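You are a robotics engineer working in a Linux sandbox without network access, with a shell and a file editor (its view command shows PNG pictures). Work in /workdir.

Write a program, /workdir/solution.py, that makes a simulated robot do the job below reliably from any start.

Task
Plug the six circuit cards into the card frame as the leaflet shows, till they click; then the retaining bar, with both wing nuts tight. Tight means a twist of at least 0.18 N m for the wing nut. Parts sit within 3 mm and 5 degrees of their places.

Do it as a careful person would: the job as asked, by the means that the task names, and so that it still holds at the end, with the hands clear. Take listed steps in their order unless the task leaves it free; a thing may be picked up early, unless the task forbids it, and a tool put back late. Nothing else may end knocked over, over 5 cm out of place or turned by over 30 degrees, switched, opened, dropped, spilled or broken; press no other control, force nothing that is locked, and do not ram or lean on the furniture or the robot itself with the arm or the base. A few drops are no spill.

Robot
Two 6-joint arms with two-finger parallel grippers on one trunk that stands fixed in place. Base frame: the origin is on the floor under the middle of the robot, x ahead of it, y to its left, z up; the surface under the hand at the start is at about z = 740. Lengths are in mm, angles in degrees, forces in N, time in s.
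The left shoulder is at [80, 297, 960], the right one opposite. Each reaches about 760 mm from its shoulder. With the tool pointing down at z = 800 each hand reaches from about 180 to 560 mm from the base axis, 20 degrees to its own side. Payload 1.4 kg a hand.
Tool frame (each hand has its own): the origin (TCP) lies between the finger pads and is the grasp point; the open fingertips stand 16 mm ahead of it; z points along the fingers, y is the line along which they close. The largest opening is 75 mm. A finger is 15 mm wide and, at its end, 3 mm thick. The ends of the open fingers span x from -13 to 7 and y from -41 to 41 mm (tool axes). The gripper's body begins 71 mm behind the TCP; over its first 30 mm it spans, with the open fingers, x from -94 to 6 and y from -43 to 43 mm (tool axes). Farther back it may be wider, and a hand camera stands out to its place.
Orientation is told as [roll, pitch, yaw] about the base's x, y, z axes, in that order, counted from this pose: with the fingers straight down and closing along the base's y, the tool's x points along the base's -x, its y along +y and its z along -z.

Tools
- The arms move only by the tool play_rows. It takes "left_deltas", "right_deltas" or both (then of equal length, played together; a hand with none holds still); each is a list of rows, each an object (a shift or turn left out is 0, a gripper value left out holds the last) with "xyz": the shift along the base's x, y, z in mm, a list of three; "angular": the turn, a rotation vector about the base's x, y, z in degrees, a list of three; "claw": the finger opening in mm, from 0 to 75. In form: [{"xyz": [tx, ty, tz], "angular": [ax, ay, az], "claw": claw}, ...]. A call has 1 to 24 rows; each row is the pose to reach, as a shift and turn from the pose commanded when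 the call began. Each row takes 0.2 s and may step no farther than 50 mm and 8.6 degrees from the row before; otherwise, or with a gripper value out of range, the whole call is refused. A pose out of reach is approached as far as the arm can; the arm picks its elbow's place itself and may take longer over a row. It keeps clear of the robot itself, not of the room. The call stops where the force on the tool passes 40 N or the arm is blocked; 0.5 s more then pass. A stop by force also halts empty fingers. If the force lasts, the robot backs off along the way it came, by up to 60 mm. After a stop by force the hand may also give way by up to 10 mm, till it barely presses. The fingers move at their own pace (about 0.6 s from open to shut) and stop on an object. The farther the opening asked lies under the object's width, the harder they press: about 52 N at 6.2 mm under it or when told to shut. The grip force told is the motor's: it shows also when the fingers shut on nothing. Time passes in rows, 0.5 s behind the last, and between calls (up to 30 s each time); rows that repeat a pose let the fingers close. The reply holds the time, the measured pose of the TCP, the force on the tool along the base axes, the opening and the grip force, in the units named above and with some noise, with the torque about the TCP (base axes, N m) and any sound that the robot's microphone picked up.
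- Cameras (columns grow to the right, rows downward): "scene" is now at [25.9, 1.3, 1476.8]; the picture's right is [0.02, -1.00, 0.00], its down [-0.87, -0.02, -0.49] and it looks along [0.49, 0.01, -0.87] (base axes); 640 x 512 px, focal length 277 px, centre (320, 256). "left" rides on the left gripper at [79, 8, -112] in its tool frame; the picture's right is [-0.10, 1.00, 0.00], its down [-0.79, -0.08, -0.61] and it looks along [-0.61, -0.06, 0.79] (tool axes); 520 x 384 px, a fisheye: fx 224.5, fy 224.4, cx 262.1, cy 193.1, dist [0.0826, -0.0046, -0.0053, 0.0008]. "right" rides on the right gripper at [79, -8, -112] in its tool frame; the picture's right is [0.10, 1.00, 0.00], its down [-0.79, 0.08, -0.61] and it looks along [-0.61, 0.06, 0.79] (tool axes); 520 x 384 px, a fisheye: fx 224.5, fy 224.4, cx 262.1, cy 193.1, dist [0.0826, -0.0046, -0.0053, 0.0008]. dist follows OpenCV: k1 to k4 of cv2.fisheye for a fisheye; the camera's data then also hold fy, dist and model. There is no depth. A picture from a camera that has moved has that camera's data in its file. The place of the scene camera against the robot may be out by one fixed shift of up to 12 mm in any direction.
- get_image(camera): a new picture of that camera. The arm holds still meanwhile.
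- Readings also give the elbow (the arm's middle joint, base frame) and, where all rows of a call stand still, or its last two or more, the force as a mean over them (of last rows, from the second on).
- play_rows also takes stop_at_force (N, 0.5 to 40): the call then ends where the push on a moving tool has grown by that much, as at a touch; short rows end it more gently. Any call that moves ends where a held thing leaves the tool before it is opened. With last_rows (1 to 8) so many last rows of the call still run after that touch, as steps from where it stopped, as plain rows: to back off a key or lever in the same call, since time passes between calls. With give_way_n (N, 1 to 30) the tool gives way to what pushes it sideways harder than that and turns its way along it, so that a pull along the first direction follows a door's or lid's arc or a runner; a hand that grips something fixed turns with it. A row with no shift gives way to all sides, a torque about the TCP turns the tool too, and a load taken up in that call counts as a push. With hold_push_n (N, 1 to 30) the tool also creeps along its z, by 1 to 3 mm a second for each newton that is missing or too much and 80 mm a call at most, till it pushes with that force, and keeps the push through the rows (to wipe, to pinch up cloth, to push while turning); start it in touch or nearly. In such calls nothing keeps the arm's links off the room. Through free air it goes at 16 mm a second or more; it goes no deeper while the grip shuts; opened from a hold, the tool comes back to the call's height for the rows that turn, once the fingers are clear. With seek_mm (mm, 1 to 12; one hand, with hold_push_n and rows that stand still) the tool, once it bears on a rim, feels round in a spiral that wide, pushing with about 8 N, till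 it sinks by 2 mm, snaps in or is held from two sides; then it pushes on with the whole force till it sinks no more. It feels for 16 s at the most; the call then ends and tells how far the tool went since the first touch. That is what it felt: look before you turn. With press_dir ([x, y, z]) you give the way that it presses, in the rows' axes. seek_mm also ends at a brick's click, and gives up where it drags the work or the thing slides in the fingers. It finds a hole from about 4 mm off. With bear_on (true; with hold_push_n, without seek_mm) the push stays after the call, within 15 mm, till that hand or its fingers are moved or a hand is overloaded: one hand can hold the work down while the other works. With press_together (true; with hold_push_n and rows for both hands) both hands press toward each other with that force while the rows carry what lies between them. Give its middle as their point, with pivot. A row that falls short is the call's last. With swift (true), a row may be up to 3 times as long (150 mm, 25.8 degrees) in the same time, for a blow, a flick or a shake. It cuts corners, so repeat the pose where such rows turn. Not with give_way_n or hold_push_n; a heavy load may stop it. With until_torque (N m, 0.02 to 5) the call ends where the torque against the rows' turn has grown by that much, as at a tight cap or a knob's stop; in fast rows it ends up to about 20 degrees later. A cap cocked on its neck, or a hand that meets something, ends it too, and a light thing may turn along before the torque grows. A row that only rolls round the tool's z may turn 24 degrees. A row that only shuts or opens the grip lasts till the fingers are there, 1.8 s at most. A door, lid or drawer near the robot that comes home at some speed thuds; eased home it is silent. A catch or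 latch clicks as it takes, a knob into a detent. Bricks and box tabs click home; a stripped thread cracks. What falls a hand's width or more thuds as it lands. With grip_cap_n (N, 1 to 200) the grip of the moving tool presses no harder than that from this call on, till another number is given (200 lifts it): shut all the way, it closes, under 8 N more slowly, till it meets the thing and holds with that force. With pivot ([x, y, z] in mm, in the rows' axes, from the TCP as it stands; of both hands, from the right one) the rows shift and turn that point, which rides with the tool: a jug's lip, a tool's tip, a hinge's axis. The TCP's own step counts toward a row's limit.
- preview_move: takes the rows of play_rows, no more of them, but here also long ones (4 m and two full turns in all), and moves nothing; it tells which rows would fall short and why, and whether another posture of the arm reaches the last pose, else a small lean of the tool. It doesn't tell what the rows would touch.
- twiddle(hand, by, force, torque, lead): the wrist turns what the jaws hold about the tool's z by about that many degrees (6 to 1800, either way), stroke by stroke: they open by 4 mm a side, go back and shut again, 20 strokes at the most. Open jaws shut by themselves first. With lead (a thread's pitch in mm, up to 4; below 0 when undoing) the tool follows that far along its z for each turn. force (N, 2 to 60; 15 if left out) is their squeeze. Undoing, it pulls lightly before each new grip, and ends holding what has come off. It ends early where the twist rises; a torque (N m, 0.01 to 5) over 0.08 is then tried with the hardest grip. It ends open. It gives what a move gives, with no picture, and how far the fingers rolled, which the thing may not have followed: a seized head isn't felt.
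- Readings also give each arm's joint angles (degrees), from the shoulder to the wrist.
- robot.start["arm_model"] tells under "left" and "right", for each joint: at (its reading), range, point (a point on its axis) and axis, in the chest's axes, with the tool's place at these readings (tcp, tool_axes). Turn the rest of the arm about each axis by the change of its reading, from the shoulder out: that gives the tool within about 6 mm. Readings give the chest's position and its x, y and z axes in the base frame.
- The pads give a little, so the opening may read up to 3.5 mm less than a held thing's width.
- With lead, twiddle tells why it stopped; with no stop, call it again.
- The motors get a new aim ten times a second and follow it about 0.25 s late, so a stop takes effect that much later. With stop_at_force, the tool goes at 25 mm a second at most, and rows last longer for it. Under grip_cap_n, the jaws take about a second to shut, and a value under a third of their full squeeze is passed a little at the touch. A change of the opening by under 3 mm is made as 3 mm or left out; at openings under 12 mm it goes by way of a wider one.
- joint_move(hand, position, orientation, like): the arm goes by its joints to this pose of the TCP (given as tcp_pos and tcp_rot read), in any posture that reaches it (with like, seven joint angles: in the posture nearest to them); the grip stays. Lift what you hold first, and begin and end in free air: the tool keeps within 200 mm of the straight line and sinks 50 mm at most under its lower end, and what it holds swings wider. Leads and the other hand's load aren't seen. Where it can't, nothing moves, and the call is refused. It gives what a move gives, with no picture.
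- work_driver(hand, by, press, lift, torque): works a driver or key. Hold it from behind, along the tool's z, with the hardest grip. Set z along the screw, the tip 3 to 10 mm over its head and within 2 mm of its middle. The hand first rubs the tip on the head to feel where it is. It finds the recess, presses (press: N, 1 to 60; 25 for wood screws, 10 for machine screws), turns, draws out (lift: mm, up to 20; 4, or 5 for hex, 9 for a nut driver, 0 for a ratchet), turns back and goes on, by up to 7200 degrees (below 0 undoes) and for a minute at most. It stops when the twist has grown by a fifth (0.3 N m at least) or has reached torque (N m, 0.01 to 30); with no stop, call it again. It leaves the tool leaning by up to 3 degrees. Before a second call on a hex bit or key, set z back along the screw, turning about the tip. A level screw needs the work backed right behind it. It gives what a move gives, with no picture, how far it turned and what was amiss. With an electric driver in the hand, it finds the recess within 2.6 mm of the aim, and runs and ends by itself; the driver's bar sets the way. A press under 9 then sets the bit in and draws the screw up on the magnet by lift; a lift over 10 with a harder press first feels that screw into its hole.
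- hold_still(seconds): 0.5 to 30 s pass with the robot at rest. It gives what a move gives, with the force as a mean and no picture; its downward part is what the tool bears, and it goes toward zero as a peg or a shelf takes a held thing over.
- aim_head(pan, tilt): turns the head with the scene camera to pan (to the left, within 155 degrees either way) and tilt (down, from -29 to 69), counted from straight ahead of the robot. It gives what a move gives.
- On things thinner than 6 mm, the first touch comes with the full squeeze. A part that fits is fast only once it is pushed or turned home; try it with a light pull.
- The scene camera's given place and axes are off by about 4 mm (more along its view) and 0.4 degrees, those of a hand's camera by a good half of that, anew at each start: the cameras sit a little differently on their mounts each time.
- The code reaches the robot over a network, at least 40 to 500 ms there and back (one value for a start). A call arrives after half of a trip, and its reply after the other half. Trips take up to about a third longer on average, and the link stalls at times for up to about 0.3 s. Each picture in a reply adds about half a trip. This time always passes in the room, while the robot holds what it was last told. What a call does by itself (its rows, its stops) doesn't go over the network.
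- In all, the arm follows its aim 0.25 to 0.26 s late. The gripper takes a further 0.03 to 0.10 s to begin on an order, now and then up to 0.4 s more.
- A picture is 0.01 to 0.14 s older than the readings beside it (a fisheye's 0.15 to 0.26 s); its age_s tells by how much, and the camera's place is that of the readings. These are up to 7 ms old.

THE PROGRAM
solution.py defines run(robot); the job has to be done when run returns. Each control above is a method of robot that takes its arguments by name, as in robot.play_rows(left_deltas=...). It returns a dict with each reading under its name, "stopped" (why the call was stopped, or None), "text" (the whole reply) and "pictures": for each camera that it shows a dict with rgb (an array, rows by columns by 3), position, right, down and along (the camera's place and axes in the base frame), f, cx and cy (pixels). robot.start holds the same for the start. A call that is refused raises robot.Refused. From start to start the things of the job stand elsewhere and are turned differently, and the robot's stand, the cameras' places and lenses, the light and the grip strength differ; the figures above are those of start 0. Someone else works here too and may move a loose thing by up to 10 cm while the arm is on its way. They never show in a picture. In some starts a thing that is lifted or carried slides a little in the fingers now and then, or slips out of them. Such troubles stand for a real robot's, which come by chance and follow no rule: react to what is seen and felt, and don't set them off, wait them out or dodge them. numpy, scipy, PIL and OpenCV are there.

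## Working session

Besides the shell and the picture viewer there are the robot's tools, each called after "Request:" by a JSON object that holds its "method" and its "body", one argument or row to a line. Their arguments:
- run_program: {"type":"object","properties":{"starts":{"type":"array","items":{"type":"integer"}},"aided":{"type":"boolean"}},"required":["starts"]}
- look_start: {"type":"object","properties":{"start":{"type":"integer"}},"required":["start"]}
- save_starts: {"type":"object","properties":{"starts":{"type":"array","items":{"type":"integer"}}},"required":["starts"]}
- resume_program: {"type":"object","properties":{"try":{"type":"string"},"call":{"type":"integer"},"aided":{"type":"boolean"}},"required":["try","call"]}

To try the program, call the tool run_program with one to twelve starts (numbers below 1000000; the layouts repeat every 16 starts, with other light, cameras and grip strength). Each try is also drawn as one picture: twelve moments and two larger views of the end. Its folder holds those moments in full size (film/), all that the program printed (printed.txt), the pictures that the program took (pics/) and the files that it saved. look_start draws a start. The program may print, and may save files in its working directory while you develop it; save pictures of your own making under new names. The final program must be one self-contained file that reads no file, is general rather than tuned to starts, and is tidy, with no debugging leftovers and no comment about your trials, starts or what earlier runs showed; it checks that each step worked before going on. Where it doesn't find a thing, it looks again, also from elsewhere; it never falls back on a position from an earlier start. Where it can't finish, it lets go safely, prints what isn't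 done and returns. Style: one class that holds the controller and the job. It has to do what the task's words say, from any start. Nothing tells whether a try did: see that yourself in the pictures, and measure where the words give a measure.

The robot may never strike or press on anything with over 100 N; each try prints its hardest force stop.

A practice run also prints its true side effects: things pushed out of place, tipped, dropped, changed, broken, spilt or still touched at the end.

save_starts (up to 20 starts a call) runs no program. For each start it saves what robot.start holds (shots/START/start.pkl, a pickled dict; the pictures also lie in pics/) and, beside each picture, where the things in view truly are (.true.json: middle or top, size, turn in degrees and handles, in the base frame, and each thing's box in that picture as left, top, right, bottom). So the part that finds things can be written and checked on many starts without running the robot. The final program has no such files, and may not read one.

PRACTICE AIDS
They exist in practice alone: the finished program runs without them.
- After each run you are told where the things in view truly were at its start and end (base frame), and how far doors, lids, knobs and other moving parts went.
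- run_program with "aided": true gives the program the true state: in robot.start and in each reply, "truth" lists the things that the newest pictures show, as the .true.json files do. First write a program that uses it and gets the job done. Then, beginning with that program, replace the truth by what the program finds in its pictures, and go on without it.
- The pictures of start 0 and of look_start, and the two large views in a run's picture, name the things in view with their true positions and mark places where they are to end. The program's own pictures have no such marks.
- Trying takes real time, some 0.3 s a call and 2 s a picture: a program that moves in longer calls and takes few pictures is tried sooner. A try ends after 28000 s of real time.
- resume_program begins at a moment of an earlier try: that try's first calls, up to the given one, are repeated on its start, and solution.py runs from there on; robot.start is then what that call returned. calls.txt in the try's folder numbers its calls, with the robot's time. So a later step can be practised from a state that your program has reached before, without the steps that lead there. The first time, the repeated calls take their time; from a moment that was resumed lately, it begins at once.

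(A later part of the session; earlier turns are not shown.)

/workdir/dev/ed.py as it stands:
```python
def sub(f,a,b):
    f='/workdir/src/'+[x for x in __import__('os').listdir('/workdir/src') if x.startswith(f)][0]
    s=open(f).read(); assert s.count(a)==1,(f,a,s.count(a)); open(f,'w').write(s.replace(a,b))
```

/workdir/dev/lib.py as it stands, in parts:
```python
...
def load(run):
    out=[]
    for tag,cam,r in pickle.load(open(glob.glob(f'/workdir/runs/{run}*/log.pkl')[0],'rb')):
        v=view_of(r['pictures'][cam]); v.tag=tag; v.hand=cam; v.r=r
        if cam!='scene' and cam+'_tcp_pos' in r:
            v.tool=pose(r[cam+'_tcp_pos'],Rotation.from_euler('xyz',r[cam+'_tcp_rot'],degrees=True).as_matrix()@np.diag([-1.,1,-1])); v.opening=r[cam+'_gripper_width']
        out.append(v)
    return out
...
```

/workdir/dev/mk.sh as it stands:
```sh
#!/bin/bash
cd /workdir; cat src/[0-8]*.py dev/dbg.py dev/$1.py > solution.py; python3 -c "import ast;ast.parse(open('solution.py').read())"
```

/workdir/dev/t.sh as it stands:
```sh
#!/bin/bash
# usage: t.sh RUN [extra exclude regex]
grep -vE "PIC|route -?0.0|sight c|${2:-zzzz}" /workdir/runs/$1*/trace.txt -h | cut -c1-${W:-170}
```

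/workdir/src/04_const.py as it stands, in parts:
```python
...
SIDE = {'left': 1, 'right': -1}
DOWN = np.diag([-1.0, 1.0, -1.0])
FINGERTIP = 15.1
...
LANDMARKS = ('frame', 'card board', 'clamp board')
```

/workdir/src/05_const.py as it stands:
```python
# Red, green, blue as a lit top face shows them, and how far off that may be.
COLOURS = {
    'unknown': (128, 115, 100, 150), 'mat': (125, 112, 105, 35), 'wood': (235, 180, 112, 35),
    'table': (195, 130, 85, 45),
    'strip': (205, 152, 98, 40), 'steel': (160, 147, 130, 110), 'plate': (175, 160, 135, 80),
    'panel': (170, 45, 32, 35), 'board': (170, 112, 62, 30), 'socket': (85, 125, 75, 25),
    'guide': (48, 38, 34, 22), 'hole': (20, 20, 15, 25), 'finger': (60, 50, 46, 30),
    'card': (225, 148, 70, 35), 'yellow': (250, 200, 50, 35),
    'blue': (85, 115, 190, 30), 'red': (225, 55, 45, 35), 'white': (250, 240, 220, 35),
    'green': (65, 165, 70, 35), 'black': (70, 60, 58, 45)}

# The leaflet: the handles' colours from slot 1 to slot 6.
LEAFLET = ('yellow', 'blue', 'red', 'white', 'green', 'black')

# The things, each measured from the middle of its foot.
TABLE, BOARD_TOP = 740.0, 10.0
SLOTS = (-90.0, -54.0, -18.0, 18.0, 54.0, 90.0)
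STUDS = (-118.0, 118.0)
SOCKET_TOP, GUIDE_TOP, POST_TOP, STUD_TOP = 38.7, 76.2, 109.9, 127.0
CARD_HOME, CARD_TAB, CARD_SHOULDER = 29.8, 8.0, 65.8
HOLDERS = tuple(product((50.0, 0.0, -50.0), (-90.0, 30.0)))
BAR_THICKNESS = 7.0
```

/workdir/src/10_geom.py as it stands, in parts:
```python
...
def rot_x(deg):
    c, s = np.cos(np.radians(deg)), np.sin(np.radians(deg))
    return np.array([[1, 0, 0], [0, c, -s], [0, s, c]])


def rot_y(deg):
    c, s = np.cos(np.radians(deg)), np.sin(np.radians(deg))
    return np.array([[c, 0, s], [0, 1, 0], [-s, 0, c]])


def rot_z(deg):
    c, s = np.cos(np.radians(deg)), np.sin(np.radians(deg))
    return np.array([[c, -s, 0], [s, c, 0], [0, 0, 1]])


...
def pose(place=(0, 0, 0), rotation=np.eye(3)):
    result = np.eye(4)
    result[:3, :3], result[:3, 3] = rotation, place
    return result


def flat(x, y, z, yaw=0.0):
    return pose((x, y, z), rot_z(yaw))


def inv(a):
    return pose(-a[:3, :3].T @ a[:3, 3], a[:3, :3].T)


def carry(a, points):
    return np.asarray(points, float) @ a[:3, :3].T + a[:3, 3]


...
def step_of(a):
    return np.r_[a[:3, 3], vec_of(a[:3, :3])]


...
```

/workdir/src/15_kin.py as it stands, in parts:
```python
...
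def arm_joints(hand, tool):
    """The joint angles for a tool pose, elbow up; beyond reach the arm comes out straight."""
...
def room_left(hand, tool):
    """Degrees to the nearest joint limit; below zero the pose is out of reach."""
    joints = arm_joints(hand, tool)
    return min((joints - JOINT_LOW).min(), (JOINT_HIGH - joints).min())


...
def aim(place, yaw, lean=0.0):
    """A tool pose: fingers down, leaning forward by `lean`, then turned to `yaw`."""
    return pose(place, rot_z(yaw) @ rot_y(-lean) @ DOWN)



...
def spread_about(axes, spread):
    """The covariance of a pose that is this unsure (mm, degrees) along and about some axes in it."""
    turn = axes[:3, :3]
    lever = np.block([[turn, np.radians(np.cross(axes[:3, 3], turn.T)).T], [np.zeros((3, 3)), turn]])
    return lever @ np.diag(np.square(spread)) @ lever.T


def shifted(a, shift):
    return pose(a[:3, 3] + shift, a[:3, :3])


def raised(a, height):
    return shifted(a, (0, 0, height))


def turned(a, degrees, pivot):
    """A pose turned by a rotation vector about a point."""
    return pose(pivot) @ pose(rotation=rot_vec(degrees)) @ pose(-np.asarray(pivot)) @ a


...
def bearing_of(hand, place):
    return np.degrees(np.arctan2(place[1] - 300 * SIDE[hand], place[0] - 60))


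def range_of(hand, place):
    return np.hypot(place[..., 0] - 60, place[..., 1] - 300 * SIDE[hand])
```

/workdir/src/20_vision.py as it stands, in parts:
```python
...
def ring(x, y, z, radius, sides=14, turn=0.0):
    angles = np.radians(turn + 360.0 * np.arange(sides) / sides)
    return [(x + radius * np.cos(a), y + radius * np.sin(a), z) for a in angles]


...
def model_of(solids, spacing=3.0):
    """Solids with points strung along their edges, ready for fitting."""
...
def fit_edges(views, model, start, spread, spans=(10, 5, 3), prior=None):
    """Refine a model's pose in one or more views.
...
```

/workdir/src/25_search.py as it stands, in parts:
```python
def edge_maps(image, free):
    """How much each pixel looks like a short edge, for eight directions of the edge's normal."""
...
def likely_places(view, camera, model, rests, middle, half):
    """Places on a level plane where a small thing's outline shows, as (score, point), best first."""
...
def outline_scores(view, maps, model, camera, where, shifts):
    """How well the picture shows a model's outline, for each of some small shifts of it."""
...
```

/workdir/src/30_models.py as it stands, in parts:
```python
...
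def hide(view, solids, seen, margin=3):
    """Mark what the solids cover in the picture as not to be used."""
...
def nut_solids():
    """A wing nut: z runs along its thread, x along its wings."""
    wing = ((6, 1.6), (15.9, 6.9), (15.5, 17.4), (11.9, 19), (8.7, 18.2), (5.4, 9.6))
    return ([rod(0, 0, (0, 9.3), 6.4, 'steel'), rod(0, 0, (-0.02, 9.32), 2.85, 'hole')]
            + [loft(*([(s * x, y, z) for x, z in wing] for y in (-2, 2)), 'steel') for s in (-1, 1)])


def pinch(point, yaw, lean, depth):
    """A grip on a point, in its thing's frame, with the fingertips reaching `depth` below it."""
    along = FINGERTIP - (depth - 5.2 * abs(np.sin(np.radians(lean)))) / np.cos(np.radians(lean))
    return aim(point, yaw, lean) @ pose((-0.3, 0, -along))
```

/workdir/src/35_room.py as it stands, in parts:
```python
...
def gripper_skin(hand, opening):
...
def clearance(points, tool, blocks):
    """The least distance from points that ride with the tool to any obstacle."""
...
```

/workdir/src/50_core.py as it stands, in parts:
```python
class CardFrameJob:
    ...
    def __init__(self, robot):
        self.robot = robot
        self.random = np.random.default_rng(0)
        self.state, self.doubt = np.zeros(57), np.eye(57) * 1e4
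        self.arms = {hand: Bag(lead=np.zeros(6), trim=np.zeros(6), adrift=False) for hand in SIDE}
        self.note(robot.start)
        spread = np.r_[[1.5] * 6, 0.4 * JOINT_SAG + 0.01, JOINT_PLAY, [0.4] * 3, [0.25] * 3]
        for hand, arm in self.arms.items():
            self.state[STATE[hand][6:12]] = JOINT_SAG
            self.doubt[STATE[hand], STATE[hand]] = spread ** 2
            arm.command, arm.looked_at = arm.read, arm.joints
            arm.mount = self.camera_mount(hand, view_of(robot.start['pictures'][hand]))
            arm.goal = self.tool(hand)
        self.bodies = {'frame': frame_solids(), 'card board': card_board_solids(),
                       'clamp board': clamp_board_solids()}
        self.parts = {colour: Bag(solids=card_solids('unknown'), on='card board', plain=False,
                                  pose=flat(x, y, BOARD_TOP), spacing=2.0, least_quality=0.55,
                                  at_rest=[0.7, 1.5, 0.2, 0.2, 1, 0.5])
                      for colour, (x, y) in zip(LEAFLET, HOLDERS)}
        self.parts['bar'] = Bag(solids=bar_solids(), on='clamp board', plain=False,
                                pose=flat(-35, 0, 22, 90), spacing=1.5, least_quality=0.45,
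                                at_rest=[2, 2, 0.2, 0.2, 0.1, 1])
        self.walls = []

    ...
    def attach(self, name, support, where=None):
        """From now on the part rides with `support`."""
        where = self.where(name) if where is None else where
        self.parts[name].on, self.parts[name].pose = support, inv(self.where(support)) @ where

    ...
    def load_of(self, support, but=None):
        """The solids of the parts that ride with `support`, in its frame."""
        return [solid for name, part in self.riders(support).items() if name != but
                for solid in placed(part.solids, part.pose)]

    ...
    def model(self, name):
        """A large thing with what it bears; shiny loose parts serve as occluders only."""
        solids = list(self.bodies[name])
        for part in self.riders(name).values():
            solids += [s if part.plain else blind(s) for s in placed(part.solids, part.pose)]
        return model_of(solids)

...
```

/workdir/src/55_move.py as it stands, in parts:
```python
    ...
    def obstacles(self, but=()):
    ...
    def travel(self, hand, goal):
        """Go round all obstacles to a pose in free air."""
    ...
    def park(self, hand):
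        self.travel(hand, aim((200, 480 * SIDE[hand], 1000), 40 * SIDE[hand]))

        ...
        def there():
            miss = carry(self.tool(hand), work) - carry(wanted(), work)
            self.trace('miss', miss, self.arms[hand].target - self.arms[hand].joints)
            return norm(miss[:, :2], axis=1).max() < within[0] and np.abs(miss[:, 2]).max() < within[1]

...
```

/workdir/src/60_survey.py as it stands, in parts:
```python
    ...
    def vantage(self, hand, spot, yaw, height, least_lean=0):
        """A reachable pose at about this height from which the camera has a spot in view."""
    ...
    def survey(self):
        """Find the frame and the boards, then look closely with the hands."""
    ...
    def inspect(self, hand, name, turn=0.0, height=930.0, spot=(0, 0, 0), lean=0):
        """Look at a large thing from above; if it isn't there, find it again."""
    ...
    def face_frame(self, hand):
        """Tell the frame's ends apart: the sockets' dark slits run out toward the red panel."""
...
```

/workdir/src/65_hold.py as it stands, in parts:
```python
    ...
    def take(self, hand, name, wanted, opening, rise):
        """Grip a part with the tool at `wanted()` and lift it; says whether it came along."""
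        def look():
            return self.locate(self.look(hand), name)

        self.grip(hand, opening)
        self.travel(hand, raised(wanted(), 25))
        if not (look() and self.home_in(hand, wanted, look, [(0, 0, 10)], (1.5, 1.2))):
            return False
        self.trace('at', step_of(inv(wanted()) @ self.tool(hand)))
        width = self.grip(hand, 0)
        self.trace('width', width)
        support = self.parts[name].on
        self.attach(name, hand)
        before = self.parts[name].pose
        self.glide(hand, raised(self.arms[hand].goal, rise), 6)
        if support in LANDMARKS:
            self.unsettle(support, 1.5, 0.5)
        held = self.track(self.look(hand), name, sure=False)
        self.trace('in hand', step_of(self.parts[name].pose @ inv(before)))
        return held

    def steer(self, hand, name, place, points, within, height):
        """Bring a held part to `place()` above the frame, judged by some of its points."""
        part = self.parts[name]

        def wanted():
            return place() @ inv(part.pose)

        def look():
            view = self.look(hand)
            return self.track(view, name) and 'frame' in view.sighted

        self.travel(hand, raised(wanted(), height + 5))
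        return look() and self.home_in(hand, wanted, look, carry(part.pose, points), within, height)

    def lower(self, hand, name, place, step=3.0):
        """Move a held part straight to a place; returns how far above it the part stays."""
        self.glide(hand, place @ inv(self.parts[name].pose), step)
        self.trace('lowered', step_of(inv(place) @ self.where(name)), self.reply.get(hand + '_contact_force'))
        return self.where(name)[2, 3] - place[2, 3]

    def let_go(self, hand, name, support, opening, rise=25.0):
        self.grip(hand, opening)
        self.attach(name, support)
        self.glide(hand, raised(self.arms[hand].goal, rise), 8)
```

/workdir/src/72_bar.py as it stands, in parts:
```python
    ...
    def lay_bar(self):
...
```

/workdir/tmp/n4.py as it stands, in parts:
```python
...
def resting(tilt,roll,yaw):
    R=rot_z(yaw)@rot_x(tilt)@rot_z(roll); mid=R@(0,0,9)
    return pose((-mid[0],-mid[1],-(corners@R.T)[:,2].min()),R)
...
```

```bash
cd /workdir; cat >> src/05_const.py <<'E'
E
python3 - <<'E'
exec(open('/workdir/dev/ed.py').read())
sub('05',"BAR_THICKNESS = 7.0\n","BAR_THICKNESS = 7.0\nNUT_MIDDLE, NUT_WINGS, NUT_OPENING = (0.0, 0.0, 9.0), (0.0, 0.0, 12.0), 46\n")
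sub('30','def pinch(','''def resting(solids, rotation):
    """The pose in which a turned thing rests on the level plane z = 0, centred over the origin."""
    corners = np.vstack([solid.corners for solid in solids])
    middle = rotation @ (corners.min(0) + corners.max(0)) / 2
    return pose((-middle[0], -middle[1], -(corners @ rotation[2]).min()), rotation)


def nut_rests():
    """The ways in which a nut may lie or stand on the table or a board, or lean on its edge."""
    solids = nut_solids()
    ways = [(tilt, 0, height) for tilt in (90, 115, 0) for height in (0, BOARD_TOP)]
    return [raised(resting(solids, rot_z(yaw) @ rot_x(tilt) @ rot_z(roll)), height)
            for tilt, roll, height in ways + [(74, -22, 0), (74, 22, 0), (66, 0, 0)]
            for yaw in range(0, 360 if tilt else 180, 15)]


def tilt_of(a):
    return np.degrees(np.arccos(np.clip(a[2, 2], -1, 1)))


def squared(held, axis):
    """A part's pose in the tool's frame once the jaws have centred it and lined up one of its axes."""
    across = held[:3, axis] * np.sign(held[1, axis])
    held = turned(held, np.degrees(np.cross(across, (0, 1, 0))), (0, 0, 10))
    return shifted(held, (0, -held[1, 3], 0))


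def pinch(''')
sub('50',"at_rest=[0.7, 1.5, 0.2, 0.2, 1, 0.5])","at_rest=[0.7, 1.5, 0.2, 0.2, 1, 0.5], axis=1, width=51.6)")
sub('50',"at_rest=[2, 2, 0.2, 0.2, 0.1, 1])","at_rest=[2, 2, 0.2, 0.2, 0.1, 1], axis=1, width=18.0)")
sub('65',"""        self.attach(name, hand)
        before = self.parts[name].pose
""","""        self.attach(name, hand)
        self.parts[name].pose = before = squared(self.parts[name].pose, self.parts[name].axis)
""")
E
cat > src/74_nuts.py <<'E'

    # -------------------------------------------------------------- finding and standing the nuts

    def nut_places(self, view, middle, half):
        """Places round `middle` where a picture shows something like a lying or standing nut."""
        camera, bare = self.camera(view), Bag(**{**vars(view.beyond), 'free': view.beyond.free.copy()})
        for name in LANDMARKS:
            solids = [s for s in self.bodies[name] if s.edges and s.colour != 'wood'] + self.load_of(name)
            if name != 'clamp board':
                hide(bare, solids, inv(camera) @ self.where(name), 2)
        rests = [rest for rest in nut_rests() if round(tilt_of(rest)) in (0, 90) and rest[2, 3] < 9]
        places = likely_places(bare, camera, model_of(nut_solids(), 1.3), rests,
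                               np.r_[middle[:2], TABLE + 14], half)
        self.trace('places', [(round(s, 2), p[:2].round()) for s, p in places[:4]])
        return [(score, place) for score, place in places if score > 0.17]

    def study(self, name, place):
        """Make out from two sides how a nut lies at a place; says whether one is there."""
        hand = min(SIDE, key=lambda side: range_of(side, place) + 60 * SIDE[side])
        support = min(LANDMARKS[1:], key=lambda thing: norm(self.where(thing)[:2, 3] - place[:2]))
        spot, views = carry(inv(self.where(support)), place) * (1, 1, 0), []
        self.grip(hand, NUT_OPENING)
        for turn in (-45, 45):
            place = carry(self.where(support), spot)
            self.travel(hand, self.vantage(hand, place, bearing_of(hand, place) + turn, 805))
            view = self.look(hand)
            views.append((view.beyond, inv(self.where(support)) @ self.camera(view)))
            for _, seen in self.nut_places(view, carry(self.where(support), spot), 45)[:2 - len(views)]:
                spot = carry(inv(self.where(support)), seen) * (1, 1, 0)
        score, found = best_rest(views, model_of(nut_solids(), 1.3), nut_rests(), spot)
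        self.trace('study', name, score, found, tilt_of(found.pose), found.pose[:3, 3])
        if score < 0.22 or found.quality < 0.42:
            return False
        level = inv(found.pose) @ pose(carry(found.pose, NUT_MIDDLE))
        self.parts[name] = Bag(solids=nut_solids(), on=support, pose=found.pose, plain=False, spacing=1.3,
                               least_quality=0.42, axis=0, width=31.8,
                               at_rest=spread_about(level, [2, 2, 0.3, 1, 1, 3]))
        return True

    def find_nuts(self, names):
        """Search the clamp board and round it for loose nuts."""
        places = []
        for y in (-125, 0, 115):
            view = self.inspect('right', 'clamp board', 0, 900, (0, y, 0))
            board = self.where('clamp board')
            places += [(score, carry(inv(board), place))
                       for score, place in self.nut_places(view, carry(board, (0, y, 0)), 200)]
        tried, names = [], list(names)
        for _, spot in sorted(places, key=lambda place: -place[0]):
            if names and all(norm(spot - other) > 25 for other in tried):
                tried.append(spot)
                if self.study(names[0], carry(self.where('clamp board'), spot)):
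                    names.pop(0)

    def tip_grips(self, hand, name, where, leans=range(-35, 46, 5)):
        """The ways to take a nut at `where` by its wing tips, as (cost, grip), best first."""
        points, blocks = gripper_skin(hand, NUT_OPENING), self.obstacles(but=[name])
        grips = []
        for side, lean in product((1, -1), leans):
            across = side * where[:3, 0]
            yaw, slant = np.degrees([np.arctan2(-across[0], across[1]), np.arcsin(across[2])])
            for share in (1, 0.5) if abs(slant) > 8 else (0,):
                turn = rot_z(yaw) @ rot_x(share * slant) @ rot_y(-lean) @ DOWN
                tool = pose(carry(where, NUT_WINGS), turn) @ pose((-0.7, 0, 4 - FINGERTIP))
                room = min(room_left(hand, tool), room_left(hand, raised(tool, 30)))
                lifts = [] if room < 3 else np.arange(-3, 5.1, 0.5)
                lift = next((z for z in lifts if clearance(points, raised(tool, z), blocks) > 1.2), None)
                if lift is not None:
                    cost = (0.5 * max(lift, 0) + abs(slant) * (1 - share) / 10 + max(12 - room, 0) / 3
                            + abs(lean) / 60)
                    grips.append((cost, inv(where) @ raised(tool, lift)))
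        return sorted(grips, key=lambda grip: grip[0])

    def free_spots(self, name):
        """Places on the clamp board or the table with room for a nut."""
        blocks, board = self.obstacles(but=[name]), inv(self.where('clamp board'))
        front = min(carry(self.where(thing), (x, y, 0))[0]
                    for thing, x, y in product(LANDMARKS[1:], (-85, 85), (-155, 155)))
        halo = np.vstack([ring(0, 0, 4, radius, 12) for radius in (8, 16, 24)])
        spots = []
        for x, y in product(np.arange(front + 10, 600, 30), range(-450, 451, 30)):
            on_board = (np.abs(carry(board, (x, y, 0))[:2]) < (62, 132)).all()
            spot = np.array([x, y, TABLE + BOARD_TOP * on_board])
            if clearance(halo, pose(spot), blocks) > 3.5:
                spots.append(spot)
        return spots

    def set_down_plan(self, name, hand, grip, tilt, fits):
        """A free place, as (cost, pose), where a nut held by `grip` can rest at about this tilt."""
        held = squared(inv(grip), 0)
        lean = min(range(-35, 46, 5), key=lambda lean: abs(tilt_of(aim((0, 0, 0), 0, lean) @ held) - tilt))
        miss = abs(tilt_of(aim((0, 0, 0), 0, lean) @ held) - tilt)
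        if miss > 17:
            return None
        rest = resting(nut_solids(), (aim((0, 0, 0), 0, lean) @ held)[:3, :3])
        here, options = self.where(name)[:3, 3], []
        for spot, turn in product(self.free_spots(name), range(-90, 91, 15)):
            where = flat(*spot, bearing_of(hand, spot) + turn) @ rest
            room = room_left(hand, raised(where @ inv(held), 25))
            if room > 5:
                options.append((miss / 8 + max(18 - room, 0) / 6 + norm(spot - here) / 200
                                + (spot[2] < TABLE + 1), where))
        points, blocks = gripper_skin(hand, NUT_OPENING), self.obstacles(but=[name])
        return next((option for option in sorted(options, key=lambda option: option[0])
                     if clearance(points, option[1] @ inv(held), blocks) > 0.5
                     and fits(flat(*option[1][:3, 3], 0) @ pose(rotation=option[1][:3, :3]))), None)

    def move_nut(self, name, hand, grip, target):
        """Take a nut and set it down elsewhere."""
        support = self.parts[name].on
        target = inv(self.where(support)) @ target
        if not self.take(hand, name, lambda: self.where(name) @ grip, NUT_OPENING, 25):
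            return False
        tool = target @ inv(squared(inv(grip), 0))
        floor = np.vstack([carry(target, solid.corners) for solid in nut_solids()])[:, 2].min()

        def place(height):
            where = tool @ self.parts[name].pose
            lowest = np.vstack([carry(where, solid.corners) for solid in nut_solids()])[:, 2].min()
            return self.where(support) @ raised(where, floor - lowest + height)

        self.steer(hand, name, lambda: place(4), [(0, 0, 0)], (5, 1.5), 12, None)
        self.lower(hand, name, place(-0.5), 2)
        self.let_go(hand, name, support, NUT_OPENING)
        return True
E
cat >> src/25_search.py <<'E'

def best_rest(views, model, rests, spot):
    """Which of some resting poses near a spot the pictures show: its score and its fit."""
    maps = [edge_maps(view.image, view.free) for view, _ in views]
    shifts = np.array(list(product(range(-14, 15), range(-14, 15), [0])), float)
    trials = []
    for rest in rests:
        scores = [outline_scores(view, m, model, camera, shifted(rest, spot), shifts).reshape(29, 29)
                  for (view, camera), m in zip(views, maps)]
        total = np.mean([score + cv2.dilate(score, np.ones((3, 3))) for score in scores], 0) / 2
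        trials.append((total.max(), shifted(rest, spot + shifts[total.argmax()])))
    fits = []
    for score, where in sorted(trials, key=lambda trial: -trial[0])[:6]:
        spread = spread_about(inv(where) @ pose(carry(where, model.points.mean(0))), [5, 5, 1, 4, 4, 10])
        fits.append((score, fit_edges([(view, inv(camera)) for view, camera in views], model, where,
                                      spread, (3, 3, 2))))
    return max(fits, key=lambda fit: 2 * fit[0] + fit[1].quality)

E
python3 - <<'E'
exec(open('/workdir/dev/ed.py').read())
sub('65','''def steer(self, hand, name, place, points, within, height):
        """Bring a held part to `place()` above the frame, judged by some of its points."""''','''def steer(self, hand, name, place, points, within, height, mark='frame'):
        """Bring a held part to `place()`, judged by some of its points and by a large thing."""''')
sub('65',"and 'frame' in view.sighted","and (mark is None or mark in view.sighted)")
E
cat > dev/dbg.py <<'E'

import pickle, time, os
np.set_printoptions(precision=2, suppress=True, linewidth=220)
class Dev(CardFrameJob):
    def __init__(self, robot, load=None):
        if load:
            self.__dict__.update(pickle.load(open(load, 'rb'))); self.robot = robot
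            self.log = open('trace.txt', 'w'); self.snaps = []
            return
        self.log = open('trace.txt', 'w'); self.n = 0; self.pic = 0; self.now = robot.start['time']; self.snaps = []
        super().__init__(robot)
    def save(self, tag):
        self.trace('SAVE', tag, self.n)
        pickle.dump({k: v for k, v in vars(self).items() if k not in ('robot', 'log', 'snaps', 'reply')}, open(f'{tag}.pkl', 'wb'))
    def call(self, name, **k):
        self.n += 1
        r = super().call(name, **k); self.now = r.get('time', self.now); self.reply = r
        if name == 'get_image': self.pic = self.n; self.trace('PIC', k['camera'])
        if name == 'preview_move': return r
        for line in r['text'].split('\n'):
            if not line.startswith(('left_', 'right_', 'time', 'chest', 'head', 'picture')) and 'joints allow' not in line and 'taken' not in line and 'stops so far' not in line and line.strip(): self.trace('TEXT', line[:300])
        return r
    def look(self, hand):
        v = super().look(hand); self.snap(hand)
        for t in self.reply.get('truth', []):
            if 'nut' in t['name']: self.trace('TRUTH', t['centre'], t['yaw'], t['tilt'])
        return v
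    def snap(self, hand):
        import copy
        self.snaps.append(dict(n=self.pic, hand=hand, state=self.state.copy(), doubt=self.doubt.copy(), walls=self.walls,
            arms={h: copy.deepcopy(vars(a)) for h, a in self.arms.items()}, parts={k: copy.deepcopy({a: b for a, b in vars(p).items() if a != 'solids'}) for k, p in self.parts.items()}))
    def trace(self, *things):
        out = []
        for t in things:
            if isinstance(t, Bag) and hasattr(t, 'quality'): out.append('q%.2f n%d' % (t.quality, t.count))
            elif isinstance(t, float): out.append('%.2f' % t)
            elif isinstance(t, np.ndarray): out.append(' '.join(str(t).split()))
            else: out.append(str(t))
        print('%d %.0fs' % (self.n, self.now), *out, file=self.log, flush=True)
    def dump(self):
        pickle.dump(self.snaps, open('snaps.pkl', 'wb'))
def run(robot):
    job = Dev(robot, globals().get('LOAD'))
    try:
        main(job)
    except Exception:
        import traceback; traceback.print_exc(); print(traceback.format_exc(), file=job.log, flush=True)
    finally:
        job.dump()
E
cat > dev/x7.py <<'E'
def main(j):
    j.survey()
    j.face_frame('left')
    j.park('left')
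    j.lay_bar()
    j.find_nuts(['nut 1','nut 2'])
    j.save('found')
    for name in ('nut 1','nut 2'):
      for attempt in range(3):
        where=j.where(name)
        if tilt_of(where)<20: break
        t0=time.process_time()
        grips=j.tip_grips('right',name,where)
        j.trace('grips',len(grips),[round(g[0],1) for g in grips])
        plans=[]
        for tilt in (0,95):
            for cost,grip in grips:
                p=j.set_down_plan(name,'right',grip,tilt,lambda w: True)
                if p: plans.append((cost+p[0],grip,p[1]))
                if len(plans)>3: break
            if plans: break
        cost,grip,target=min(plans,key=lambda p:p[0])
        j.trace('plan',tilt,cost,step_of(target),arm_joints('right',where@grip),arm_joints('right',target@grip),time.process_time()-t0)
        j.move_nut(name,'right',grip,target)
        j.study(name,j.where(name)[:3,3])
      j.save(name[-1])
E
dev/mk.sh x7
```

```text
(no output)
```

Request:
{"method": "run_program", "body": {
  "starts": [28,30],
  "aided": true
}}

```text
start 28: the program ran to its end; ended at 204 s after 106 calls; force stops 0; side effects: none; picture: runs/018_start28/film.png
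truly, at the start (base frame, mm): card frame middle [365.0, -87.0, 804.0], turned -23.0 degrees; retaining bar middle [396.0, -302.0, 765.0], turned -4.0 degrees; yellow circuit card middle [412.0, 152.0, 789.0], turned -92.0 degrees; blue circuit card middle [291.0, 106.0, 789.0], turned -92.0 degrees; red circuit card middle [411.0, 107.0, 789.0], turned 88.0 degrees; white circuit card middle [294.0, 206.0, 789.0], turned -92.0 degrees; green circuit card middle [414.0, 202.0, 789.0], turned -92.0 degrees; black circuit card middle [292.0, 156.0, 789.0], turned -92.0 degrees; wing nut middle [292.0, -419.0, 750.0], turned -163.0 degrees; wing nut middle [368.0, -346.0, 756.0], turned -55.0 degrees; slotted board middle [382.0, 156.0, 753.0], turned -92.0 degrees; clamp board middle [394.0, -337.0, 751.0], turned -94.0 degrees; control unit leaflet middle [699.0, -171.0, 873.0], turned -96.0 degrees
truly, at the end (base frame, mm): card frame middle [365.0, -87.0, 804.0], turned -23.0 degrees; retaining bar middle [366.0, -86.0, 862.0], turned -23.0 degrees; yellow circuit card middle [412.0, 152.0, 789.0], turned -92.0 degrees; blue circuit card middle [291.0, 106.0, 789.0], turned -92.0 degrees; red circuit card middle [411.0, 107.0, 789.0], turned 88.0 degrees; white circuit card middle [294.0, 206.0, 789.0], turned -92.0 degrees; green circuit card middle [414.0, 202.0, 789.0], turned -92.0 degrees; black circuit card middle [292.0, 156.0, 789.0], turned -92.0 degrees; wing nut middle [263.0, -337.0, 759.0], turned -152.0 degrees; wing nut middle [362.0, -353.0, 759.0], turned 171.0 degrees; clamp board middle [394.0, -337.0, 751.0], turned -94.0 degrees; putty tin middle [470.0, -575.0, 757.0], turned -100.0 degrees; record brush middle [565.0, -575.0, 759.0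], turned -8.0 degrees; control unit leaflet middle [699.0, -171.0, 873.0], turned -96.0 degrees; slotted board middle [382.0, 156.0, 753.0], turned -92.0 degrees; fluid bottle middle [655.0, -580.0, 782.0], turned -90.0 degrees

start 30: the program ran to its end; ended at 393 s after 200 calls; force stops 0; side effects: none; picture: runs/018_start30/film.png
truly, at the start (base frame, mm): card frame middle [469.0, -125.0, 804.0], turned -9.0 degrees; retaining bar middle [482.0, -310.0, 765.0], turned -5.0 degrees; yellow circuit card middle [506.0, 96.0, 789.0], turned -94.0 degrees; blue circuit card middle [383.0, 55.0, 789.0], turned -94.0 degrees; red circuit card middle [503.0, 52.0, 789.0], turned 86.0 degrees; white circuit card middle [390.0, 155.0, 789.0], turned -94.0 degrees; green circuit card middle [509.0, 146.0, 789.0], turned -94.0 degrees; black circuit card middle [386.0, 105.0, 789.0], turned -94.0 degrees; wing nut middle [497.0, -424.0, 756.0], turned -111.0 degrees; wing nut middle [548.0, -391.0, 756.0], turned 27.0 degrees; clamp board middle [479.0, -345.0, 751.0], turned -95.0 degrees; putty tin middle [570.0, -625.0, 757.0], turned -100.0 degrees; slotted board middle [476.0, 101.0, 753.0], turned -94.0 degrees
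truly, at the end (base frame, mm): card frame middle [469.0, -125.0, 804.0], turned -9.0 degrees; retaining bar middle [469.0, -124.0, 853.0], turned -9.0 degrees; yellow circuit card middle [506.0, 96.0, 789.0], turned -94.0 degrees; blue circuit card middle [383.0, 55.0, 789.0], turned -94.0 degrees; red circuit card middle [503.0, 52.0, 789.0], turned 86.0 degrees; white circuit card middle [390.0, 155.0, 789.0], turned -94.0 degrees; green circuit card middle [509.0, 146.0, 789.0], turned -94.0 degrees; black circuit card middle [386.0, 105.0, 789.0], turned -94.0 degrees; wing nut middle [468.0, -394.0, 756.0], turned 168.0 degrees; wing nut middle [548.0, -391.0, 756.0], turned 27.0 degrees; clamp board middle [479.0, -344.0, 751.0], turned -95.0 degrees; putty tin middle [570.0, -625.0, 757.0], turned -100.0 degrees; record brush middle [665.0, -625.0, 759.0], turned -8.0 degrees; control unit leaflet middle [808.0, -191.0, 873.0], turned -82.0 degrees; fluid bottle middle [755.0, -630.0, 782.0], turned -90.0 degrees; wooden case middle [675.0, -790.0, 755.0], turned -90.0 degrees
```

```bash
cd /workdir; W=200 dev/t.sh 018_start28 "sight|TRUTH" | tail -n +6; cat runs/018_start28/printed.txt
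```

```text
9 24s refit bar q0.85 n484 [ 0.12 -0.28 0.01 -0.01 0.01 0.07]
12 28s refit bar q0.80 n409 [-0. 0.6 0.03 -0. 0.01 -0.07]
13 31s miss [[-2.04 0.38 0.13]] [-0.1 0.36 -0.61 0.27 -0.04 0.15]
14 33s miss [[-0.68 0.01 0.88]] [-0.04 0.32 -0.28 0.09 -0.05 0.11]
15 33s refit bar q0.82 n348 [-0. 0.12 -0. 0.02 0.01 -0.03]
15 33s miss [[-0.36 -0.06 0.77]] [-0.04 0.32 -0.28 0.09 -0.05 0.11]
15 33s at [ 0.37 -0.09 -0.77 0.04 -0.11 -0.14]
16 34s width 17.20
18 37s refit bar q0.72 n346 [ 0.02 -0.08 0.35 0.16 -0.39 -0.25]
18 37s in hand [ 0.07 -0.12 -0.34 -0.16 -0.39 0.25]
20 41s refit bar q0.74 n347 [ 0.01 0.16 -0.04 0.05 -0.16 0.07]
21 43s miss [[-0.89 -3.06 -1.48] [-1.02 -3.34 -1.77]] [ 0.32 0.19 -0.68 0.28 -0.08 0.24]
22 46s miss [[ 0.49 -0.99 -1.54] [ 0.21 -1.6 -1.79]] [ 0.11 -0.38 0.18 -0.17 -0.21 -0.06]
23 48s miss [[ 0.01 -0.8 -1.37] [ 0.4 0.05 -1.68]] [ 0.01 -0.35 0.17 -0.03 -0.08 0.23]
24 48s refit bar q0.75 n346 [ 0. -0.01 0.01 0.04 -0.1 0. ]
24 48s miss [[ 1.15 -0.89 -2.29] [ 1.41 -0.33 -1.77]] [ 0.01 -0.35 0.17 -0.03 -0.08 0.23]
26 51s refit bar q0.73 n346 [ 0. -0.01 -0. 0.04 -0.13 -0.02]
26 51s miss [[-1.4 -1.3 -1.03] [-1.39 -1.29 0.2 ]] [-0.07 0.33 -0.52 0.18 -0.22 -0.02]
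27 54s miss [[ 0.1 -0.79 -1.2 ] [ 0.21 -0.54 -2.13]] [ 0.17 -0.23 -0.09 0.18 0.17 0.24]
28 56s miss [[ 0.14 0.05 -0.11] [ 0.12 0. -0.16]] [-0.05 -0.22 0.31 -0.26 -0.13 -0.07]
29 56s refit bar q0.73 n346 [ 0.01 0.01 -0.01 0.04 -0.14 0. ]
29 56s miss [[ 0.17 0.14 -0.56] [ 0.19 0.17 0.15]] [-0.05 -0.22 0.31 -0.26 -0.13 -0.07]
30 59s lowered [ 1.3 2.06 7.52 0.45 -0.5 -0.02] [0.7, 1.8, 6.1]
31 59s refit bar q0.74 n346 [ 0.01 -0. -0.04 0.04 -0.21 0.04]
32 61s lowered [ 0.54 1.19 11.48 0.42 -0.25 0.02] [-1.5, -0.1, 5.0]
33 61s refit bar q0.74 n345 [ 0.02 -0.02 -0.09 0.04 -0.47 0.09]
33 61s end [ 0.85 1.27 13.68 0.56 -0.87 0.13]
37 68s places [(0.42, array([ 352., -356.])), (0.42, array([ 271., -429.])), (0.25, array([ 166., -189.])), (0.19, array([ 295., -313.]))]
39 73s places [(0.59, array([ 349., -356.])), (0.17, array([ 562., -369.])), (0.17, array([ 287., -418.])), (0.15, array([ 463., -335.]))]
41 76s places [(0.36, array([ 652., -282.])), (0.35, array([ 651., -203.])), (0.34, array([ 633., -236.])), (0.28, array([ 623., -365.]))]
44 82s places [(0.56, array([ 349., -357.])), (0.22, array([ 389., -401.])), (0.05, array([ 392., -313.]))]
46 86s places [(0.56, array([ 349., -355.])), (0.18, array([ 392., -390.])), (0.08, array([ 394., -350.])), (0.06, array([ 393., -312.]))]
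46 86s study nut 1 0.5225338 q0.77 n308 91.43 [ 4.78 -17.59 16.19]
49 93s places [(0.41, array([ 270., -429.])), (0.1, array([ 250., -475.])), (0.09, array([ 276., -475.])), (0.07, array([ 291., -385.]))]
51 98s places [(0.59, array([ 270., -429.]))]
51 98s study nut 2 0.36853445 q0.68 n337 68.34 [ 97.41 -91.1 6.75]
51 98s SAVE found 51
51 98s grips 19 [np.float64(0.0), np.float64(0.1), np.float64(0.1), np.float64(0.5), np.float64(0.5), np.float64(0.8), np.float64(0.8), np.float64(0.9), np.float64(0.9), np.float64(1.2), np.float64(1.
51 98s plan 0 3.32 [ 341.01 -361.84 751.24 1.76 16.73 167.18] [-28.05 17.75 151.28 -13.46 50.95 -54.21] [-38.06 41.04 117.18 38.51 58.8 59.73] 0.61
54 105s refit nut 1 q0.57 n174 [ 0.49 0.04 -0.57 -0.61 -0.19 0.02]
55 107s miss [[ 0.06 -0.23 0.99]] [-0.05 0.36 -0.08 -0.06 -0.17 -0.14]
56 107s refit nut 1 q0.55 n162 [-0.2 0.11 -0.16 -0.21 -0.89 -0.14]
56 107s miss [[ 0.02 -0.42 0.58]] [-0.05 0.36 -0.08 -0.06 -0.17 -0.14]
56 107s at [-0.2 -0.41 -0.57 -0.33 -0.23 -0.7 ]
57 109s width 30.80
59 111s refit nut 1 q0.61 n160 [ 0.17 0.25 -1.38 -0.36 0.2 0.86]
59 111s in hand [-1.3 -0.06 0.74 0.48 0.36 -0.74]
62 118s refit nut 1 q0.71 n149 [-0.04 -0.08 0.02 -0.08 0.04 0.27]
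63 121s miss [[-0.21 -0.96 -0.42]] [ 0.18 -0.07 0.02 0.11 -0. 0.29]
64 121s refit nut 1 q0.60 n153 [-0.09 -0.07 0. -0.11 0. 0.23]
64 121s miss [[-0.07 -0.71 -0.73]] [ 0.18 -0.07 0.02 0.11 -0. 0.29]
65 123s lowered [-0.98 1.07 -0.58 -0.26 0.05 -0.25] [-1.3, 1.4, 0.7]
70 130s places [(0.52, array([ 344., -364.])), (0.11, array([ 367., -400.])), (0.09, array([ 388., -400.]))]
72 134s places [(0.45, array([ 343., -364.])), (0.14, array([ 381., -389.])), (0.12, array([ 389., -347.]))]
72 134s study nut 1 0.4484259 q0.75 n338 4.00 [ 18.26 -31.25 10.02]
72 134s SAVE 1 72
72 134s grips 16 [np.float64(0.2), np.float64(0.6), np.float64(0.9), np.float64(1.2), np.float64(1.5), np.float64(1.6), np.float64(1.7), np.float64(1.9), np.float64(2.2), np.float64(2.6), np.float64(2
72 134s plan 0 3.52 [ 251.67 -391.7 751.36 4.97 -15.9 -144.55] [-37.02 7.99 158.96 -11.67 90.67 39.23] [-37.08 47.87 105.33 60.43 79.68 15.08] 0.62
75 143s refit nut 2 q0.66 n144 [-0.14 0.19 -0.45 -0.2 0.52 1.11]
76 146s miss [[2.16 0.15 2.19]] [-0.04 0.47 0.2 -0.34 0.39 -0.07]
77 148s miss [[ 0.69 -0.06 1.99]] [-0.29 0.65 0.07 -0.5 -0.34 -0.27]
78 150s miss [[0.44 0.88 1.63]] [-0.1 0.49 0.24 -0.86 0.17 -0.1 ]
80 153s refit nut 2 q0.66 n144 [ 0.03 -0.17 0.36 -0.66 1.23 0.76]
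80 153s miss [[-0.94 1.72 1.4 ]] [-0.1 0.85 -0.24 -0.61 0.04 -0.03]
81 155s miss [[ 1.04 -1.99 1.33]] [ 0.57 0.11 0.3 -0.16 0.54 0.32]
82 158s miss [[-1.4 1.11 0.83]] [-0.03 0.42 0.12 -0.96 0.01 0.19]
83 160s miss [[ 1.76 -0.78 1.45]] [-0.24 0.26 0.24 -0.22 -0.25 -0.28]
85 163s refit nut 2 q0.62 n155 [-0.13 -0.04 -0.13 -0.14 0.27 0.51]
85 163s miss [[-0.67 -0.15 1.08]] [ 0.36 0.27 0.26 -0.82 0.34 0.23]
85 163s at [-0.38 -0.46 -1.16 -0.25 0.26 0.62]
86 164s width 30.80
88 167s refit nut 2 q0.67 n165 [ 0.49 0.99 -1.56 -1.09 0.12 0.4 ]
88 167s in hand [-2.22 -0.45 0.23 0.21 1.09 -0.36]
90 172s refit nut 2 q0.67 n147 [-0.1 -0.04 -0.04 -0.08 0.03 0.06]
91 175s miss [[ 0.94 -0.31 -3.13]] [-0.06 -0.64 0.32 0.34 0.01 -0.1 ]
92 177s miss [[-0.41 -0.8 -2.93]] [-0.03 -0.38 0. 0.5 -0.31 -0.01]
93 180s miss [[ 0.84 -0.45 -2.89]] [-0.06 -0.41 0.12 0.51 -0.05 -0.14]
95 182s refit nut 2 q0.59 n149 [-0.04 -0. -0.05 -0.04 0.02 0.04]
95 182s refit nut 2 q0.60 n149 [-0.25 -0.52 -2.08 -0.19 0.24 0.08]
95 182s miss [[ 0.31 0.02 -3.14]] [-0.05 -0.29 -0.19 0.65 0.11 -0.03]
96 185s miss [[-0.75 -0.79 -2.38]] [ 0.15 -0.34 -0.03 0.39 -0.17 0. ]
97 188s miss [[-0.33 0.59 -0.59]] [-0.07 -0.05 -0.12 0.15 0.02 0.07]
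98 188s refit nut 2 q0.60 n149 [-0. -0.03 -0.04 -0.09 0.02 0.06]
98 188s miss [[-0.28 0.58 -0.69]] [-0.07 -0.05 -0.12 0.15 0.02 0.07]
99 190s lowered [-0.71 0.82 0.99 -0.11 -0.19 0.05] [-1.2, -0.1, 2.2]
104 198s places [(0.42, array([ 244., -350.])), (0.25, array([ 298., -378.])), (0.16, array([ 254., -436.])), (0.11, array([ 208., -419.]))]
106 204s places [(0.54, array([ 245., -343.])), (0.28, array([ 288., -335.])), (0.15, array([ 289., -387.])), (0.14, array([ 289., -371.]))]
106 204s study nut 2 0.547631 q0.80 n298 5.99 [ 10.08 -130.69 9.12]
106 204s SAVE 2 106
```

```bash
cd /workdir; W=200 dev/t.sh 018_start30 "sight|TRUTH|miss" | tail -n +18; cat runs/018_start30/printed.txt
```

```text
31 61s lowered [-0.62 0.31 1.71 0.33 -0.02 -0.15] [1.6, 0.3, 1.3]
32 61s refit bar q0.65 n246 [-0.01 0.03 -0.05 -0. -0.05 0.01]
32 61s end [-0.46 0.15 2.01 0.36 -0.07 -0.18]
36 68s places [(0.31, array([ 560., -382.])), (0.29, array([ 287., -234.])), (0.16, array([ 404., -311.])), (0.12, array([ 494., -431.]))]
38 72s places [(0.5, array([ 506., -423.])), (0.34, array([ 552., -381.])), (0.14, array([ 572., -327.])), (0.12, array([ 574., -298.]))]
40 76s places [(0.46, array([ 556., -389.])), (0.19, array([ 796., -255.])), (0.15, array([ 571., -326.])), (0.13, array([ 799., -337.]))]
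43 83s places [(0.52, array([ 504., -422.])), (0.41, array([ 551., -381.])), (0.06, array([ 550., -460.]))]
45 88s places [(0.51, array([ 506., -419.])), (0.22, array([ 548., -396.])), (0.21, array([ 502., -376.])), (0.07, array([ 540., -466.]))]
45 88s study nut 1 0.45711967 q0.73 n240 101.77 [80.47 33.88 19.2 ]
48 94s places [(0.36, array([ 558., -386.])), (0.36, array([ 512., -425.])), (0.13, array([ 571., -349.]))]
50 99s places [(0.43, array([ 557., -385.])), (0.24, array([ 513., -430.])), (0.19, array([ 513., -403.])), (0.19, array([ 574., -344.]))]
50 99s study nut 2 0.3510384 q0.63 n301 90.54 [33.09 68.05 16.25]
50 99s SAVE found 50
50 99s grips 11 [np.float64(0.1), np.float64(0.2), np.float64(0.3), np.float64(0.3), np.float64(0.4), np.float64(0.8), np.float64(1.1), np.float64(1.2), np.float64(1.3), np.float64(1.3), np.float64(2.
50 99s plan 95 0.66 [ 473.72 -399.21 757.29 13.71 128.1 113.8 ] [-15.34 58.52 65.6 50.89 90.37 4.28] [-17.91 46.28 90.16 42.58 89.9 84.39] 0.53
53 106s refit nut 1 q0.49 n164 [ 0.05 0.17 1.18 -0.24 0.25 -0.16]
58 117s refit nut 1 q0.52 n163 [ 0.08 -0.02 0.01 -0.13 -1.21 -0.05]
63 127s refit nut 1 q0.49 n162 [ 0.08 -0.02 0.13 -0.28 -0.22 -0.16]
65 130s refit nut 1 q0.52 n163 [ 0.14 -0.03 0.06 -0.1 -0.41 -0.08]
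67 133s refit nut 1 q0.54 n163 [-0.18 0.01 0.03 -0.03 0.79 -0.26]
67 133s at [-0.27 0.04 -0.92 -0.01 0.03 0.87]
68 134s width 31.00
70 136s refit nut 1 q0.51 n162 [-0.07 -0.98 -1.51 -1.78 0. -0.07]
70 136s refit nut 1 q0.54 n162 [-0.03 -4.39 -2.71 -8.16 -0.44 -0.63]
70 136s in hand [-1.92 0.05 0.45 -0.07 1.78 -0.01]
72 141s refit nut 1 q0.38 n162 [-0.14 -0.04 -0.31 -0.04 -0.05 -0.03]
72 141s refit nut 1 q0.46 n162 [-0.05 -5.97 -3.47 -6.47 0.31 -0. ]
76 150s refit nut 1 q0.41 n162 [-0.08 -0.06 0.06 -0.09 0.02 -0.01]
76 150s refit nut 1 q0.43 n162 [-0.16 -1.47 -0.3 -4.35 0.11 -0.13]
77 152s lowered [ 0.95 -0.82 0.67 0.09 -0.05 0.4 ] [-1.5, -0.1, 0.9]
82 158s places [(0.33, array([ 485., -395.])), (0.14, array([ 515., -382.])), (0.07, array([ 510., -428.]))]
84 163s places [(0.35, array([ 475., -388.])), (0.08, array([ 440., -426.])), (0.07, array([ 467., -427.])), (0.06, array([ 530., -431.]))]
84 163s study nut 1 0.36143714 q0.67 n324 117.08 [55.01 -8.71 20.45]
84 163s grips 19 [np.float64(0.4), np.float64(0.7), np.float64(0.7), np.float64(1.1), np.float64(1.1), np.float64(1.2), np.float64(1.2), np.float64(1.5), np.float64(1.7), np.float64(1.8), np.float64(1
84 163s plan 95 0.73 [ 473.61 -399.2 757.34 13.75 128.44 113.44] [-17.58 46.58 89.42 44. 90. 86.28] [-25.65 51.8 86.14 45.23 70.18 76.3 ] 0.43
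88 173s refit nut 1 q0.77 n114 [ 0.06 0.01 -0.06 -0.01 -0.78 0.37]
91 178s refit nut 1 q0.73 n132 [ 0.02 -0.01 -0.19 0.46 -0.07 -0.05]
91 178s at [ 0.93 -0.36 -0.88 0.12 0.58 -0.24]
92 180s width 31.00
94 182s refit nut 1 q0.75 n130 [-0.09 0.01 -0.17 0.67 0.29 -0. ]
94 182s in hand [-0.07 0.06 0.04 0.13 -0.67 -0.26]
96 186s refit nut 1 q0.74 n130 [-0.02 -0.01 -0.09 0.03 0.05 -0. ]
98 189s refit nut 1 q0.74 n130 [0. 0.01 0.02 0.02 0.05 0. ]
99 191s lowered [-0.98 1.9 0.07 0.04 0.12 -0.15] [-0.6, -1.3, 2.5]
104 198s places [(0.57, array([ 475., -392.])), (0.1, array([ 500., -444.]))]
106 203s places [(0.48, array([ 476., -390.])), (0.07, array([ 433., -425.])), (0.06, array([ 517., -430.])), (0.06, array([ 520., -347.]))]
106 203s study nut 1 0.4520394 q0.71 n289 99.24 [60.08 -8.78 17.73]
106 203s grips 27 [np.float64(0.0), np.float64(0.0), np.float64(0.1), np.float64(0.1), np.float64(0.1), np.float64(0.4), np.float64(0.4), np.float64(0.4), np.float64(0.4), np.float64(0.8), np.float64(
106 203s plan 95 0.18 [ 477.71 -380.75 756.91 93.85 -10.04 -9.33] [ -6.02 46.96 88.76 44.29 90. -84.31] [-16.47 46.22 89.23 44. 94.97 85.71] 0.41
109 209s refit nut 1 q0.66 n144 [-0.22 -0.07 0.27 -1.06 0.72 0.06]
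114 219s refit nut 1 q0.59 n144 [-0.1 -0.2 -0.06 -1.22 0.11 0.06]
119 229s refit nut 1 q0.59 n144 [-0.02 -0.1 0.07 -0.95 -0. 0.08]
124 240s refit nut 1 q0.61 n143 [-0.07 -0.08 0.07 -0.6 0.08 -0.03]
128 248s places [(0.58, array([ 476., -391.])), (0.14, array([ 519., -382.])), (0.11, array([ 491., -439.]))]
130 252s places [(0.48, array([ 476., -390.])), (0.08, array([ 439., -425.])), (0.07, array([ 521., -430.]))]
130 252s study nut 1 0.4433235 q0.71 n294 98.70 [59.99 -8.92 18.03]
130 252s SAVE 1 130
130 252s grips 9 [np.float64(0.3), np.float64(0.4), np.float64(0.7), np.float64(1.0), np.float64(1.1), np.float64(1.4), np.float64(1.5), np.float64(1.6), np.float64(1.9)]
130 252s plan 95 0.44 [ 537.47 -380.72 757.11 95.23 -8.93 -8.11] [-12.66 70.97 40.97 64.82 93.82 49.71] [-16.21 62.38 58.85 60.6 90.18 84.35] 0.39
133 260s refit nut 2 q0.54 n142 [ 0.08 0.03 -0.07 0.41 0.26 -0.26]
138 271s refit nut 2 q0.49 n144 [-0.13 0.03 0.5 0.29 -0.33 -0.22]
143 281s refit nut 2 q0.56 n144 [-0.23 0.03 0.06 0.45 0.27 -0.25]
148 292s refit nut 2 q0.50 n144 [ 0.14 0.11 -0.28 0.71 -0.02 -0.2 ]
151 295s places [(0.36, array([ 552., -389.])), (0.34, array([ 574., -340.])), (0.06, array([ 596., -423.]))]
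153 300s places [(0.4, array([ 559., -385.])), (0.1, array([ 575., -434.])), (0.09, array([ 597., -434.])), (0.09, array([ 507., -430.]))]
153 300s study nut 2 0.32764313 q0.61 n304 92.52 [33.27 67.79 16.71]
153 300s grips 9 [np.float64(0.3), np.float64(0.4), np.float64(0.7), np.float64(1.0), np.float64(1.1), np.float64(1.5), np.float64(1.5), np.float64(1.6), np.float64(2.0)]
153 300s plan 95 0.72 [ 537.7 -380.68 756.64 92.22 -8.64 -8.27] [-12.58 71.41 40.09 65.22 93.78 49.08] [-14.39 62.07 58.65 61.1 95.13 86.31] 0.38
156 307s refit nut 2 q0.51 n144 [ 0.2 -0.01 -0.06 -0. -0.14 -0.1 ]
158 310s refit nut 2 q0.52 n144 [-0.11 0.04 0.21 0.41 0.62 -0.42]
162 318s refit nut 2 q0.53 n144 [-0.22 -0.01 0.04 0.11 0.54 -0.41]
167 328s refit nut 2 q0.48 n144 [ 0.25 0.05 -0.02 0.42 -1.02 -0.16]
172 338s refit nut 2 q0.55 n144 [-0.11 -0.02 -0.21 0.14 -0.02 -0.23]
175 342s places [(0.33, array([ 562., -385.])), (0.33, array([ 574., -340.])), (0.07, array([ 598., -423.])), (0.06, array([ 508., -376.]))]
177 346s places [(0.45, array([ 559., -385.])), (0.13, array([ 587., -340.])), (0.09, array([ 523., -430.]))]
177 346s study nut 2 0.38112065 q0.61 n303 93.70 [33.1 67.69 17. ]
177 346s grips 9 [np.float64(0.3), np.float64(0.3), np.float64(0.7), np.float64(1.0), np.float64(1.1), np.float64(1.4), np.float64(1.5), np.float64(1.6), np.float64(1.7)]
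177 346s plan 95 0.53 [ 537.75 -380.69 756.83 93.41 -8.75 -8.2 ] [-12.57 71.43 40.04 65.28 93.8 49.42] [-14.39 61.58 59.62 60.23 95.1 86.3 ] 0.39
180 354s refit nut 2 q0.52 n144 [ 0.15 0. -0.01 0.14 0.02 -0.17]
185 364s refit nut 2 q0.56 n144 [-0.11 0. 0.19 -0.09 0.12 -0.47]
190 374s refit nut 2 q0.53 n144 [ 0.05 -0.04 0.03 -0.13 0.24 -0.39]
195 385s refit nut 2 q0.49 n144 [ 0.01 0.02 0.14 0.14 -0.24 -0.26]
198 388s places [(0.35, array([ 557., -380.])), (0.33, array([ 574., -340.])), (0.07, array([ 598., -423.]))]
200 392s places [(0.44, array([ 559., -385.])), (0.27, array([ 581., -336.]))]
200 392s study nut 2 0.33378842 q0.62 n302 91.85 [33.37 67.79 16.59]
200 392s SAVE 2 200
```

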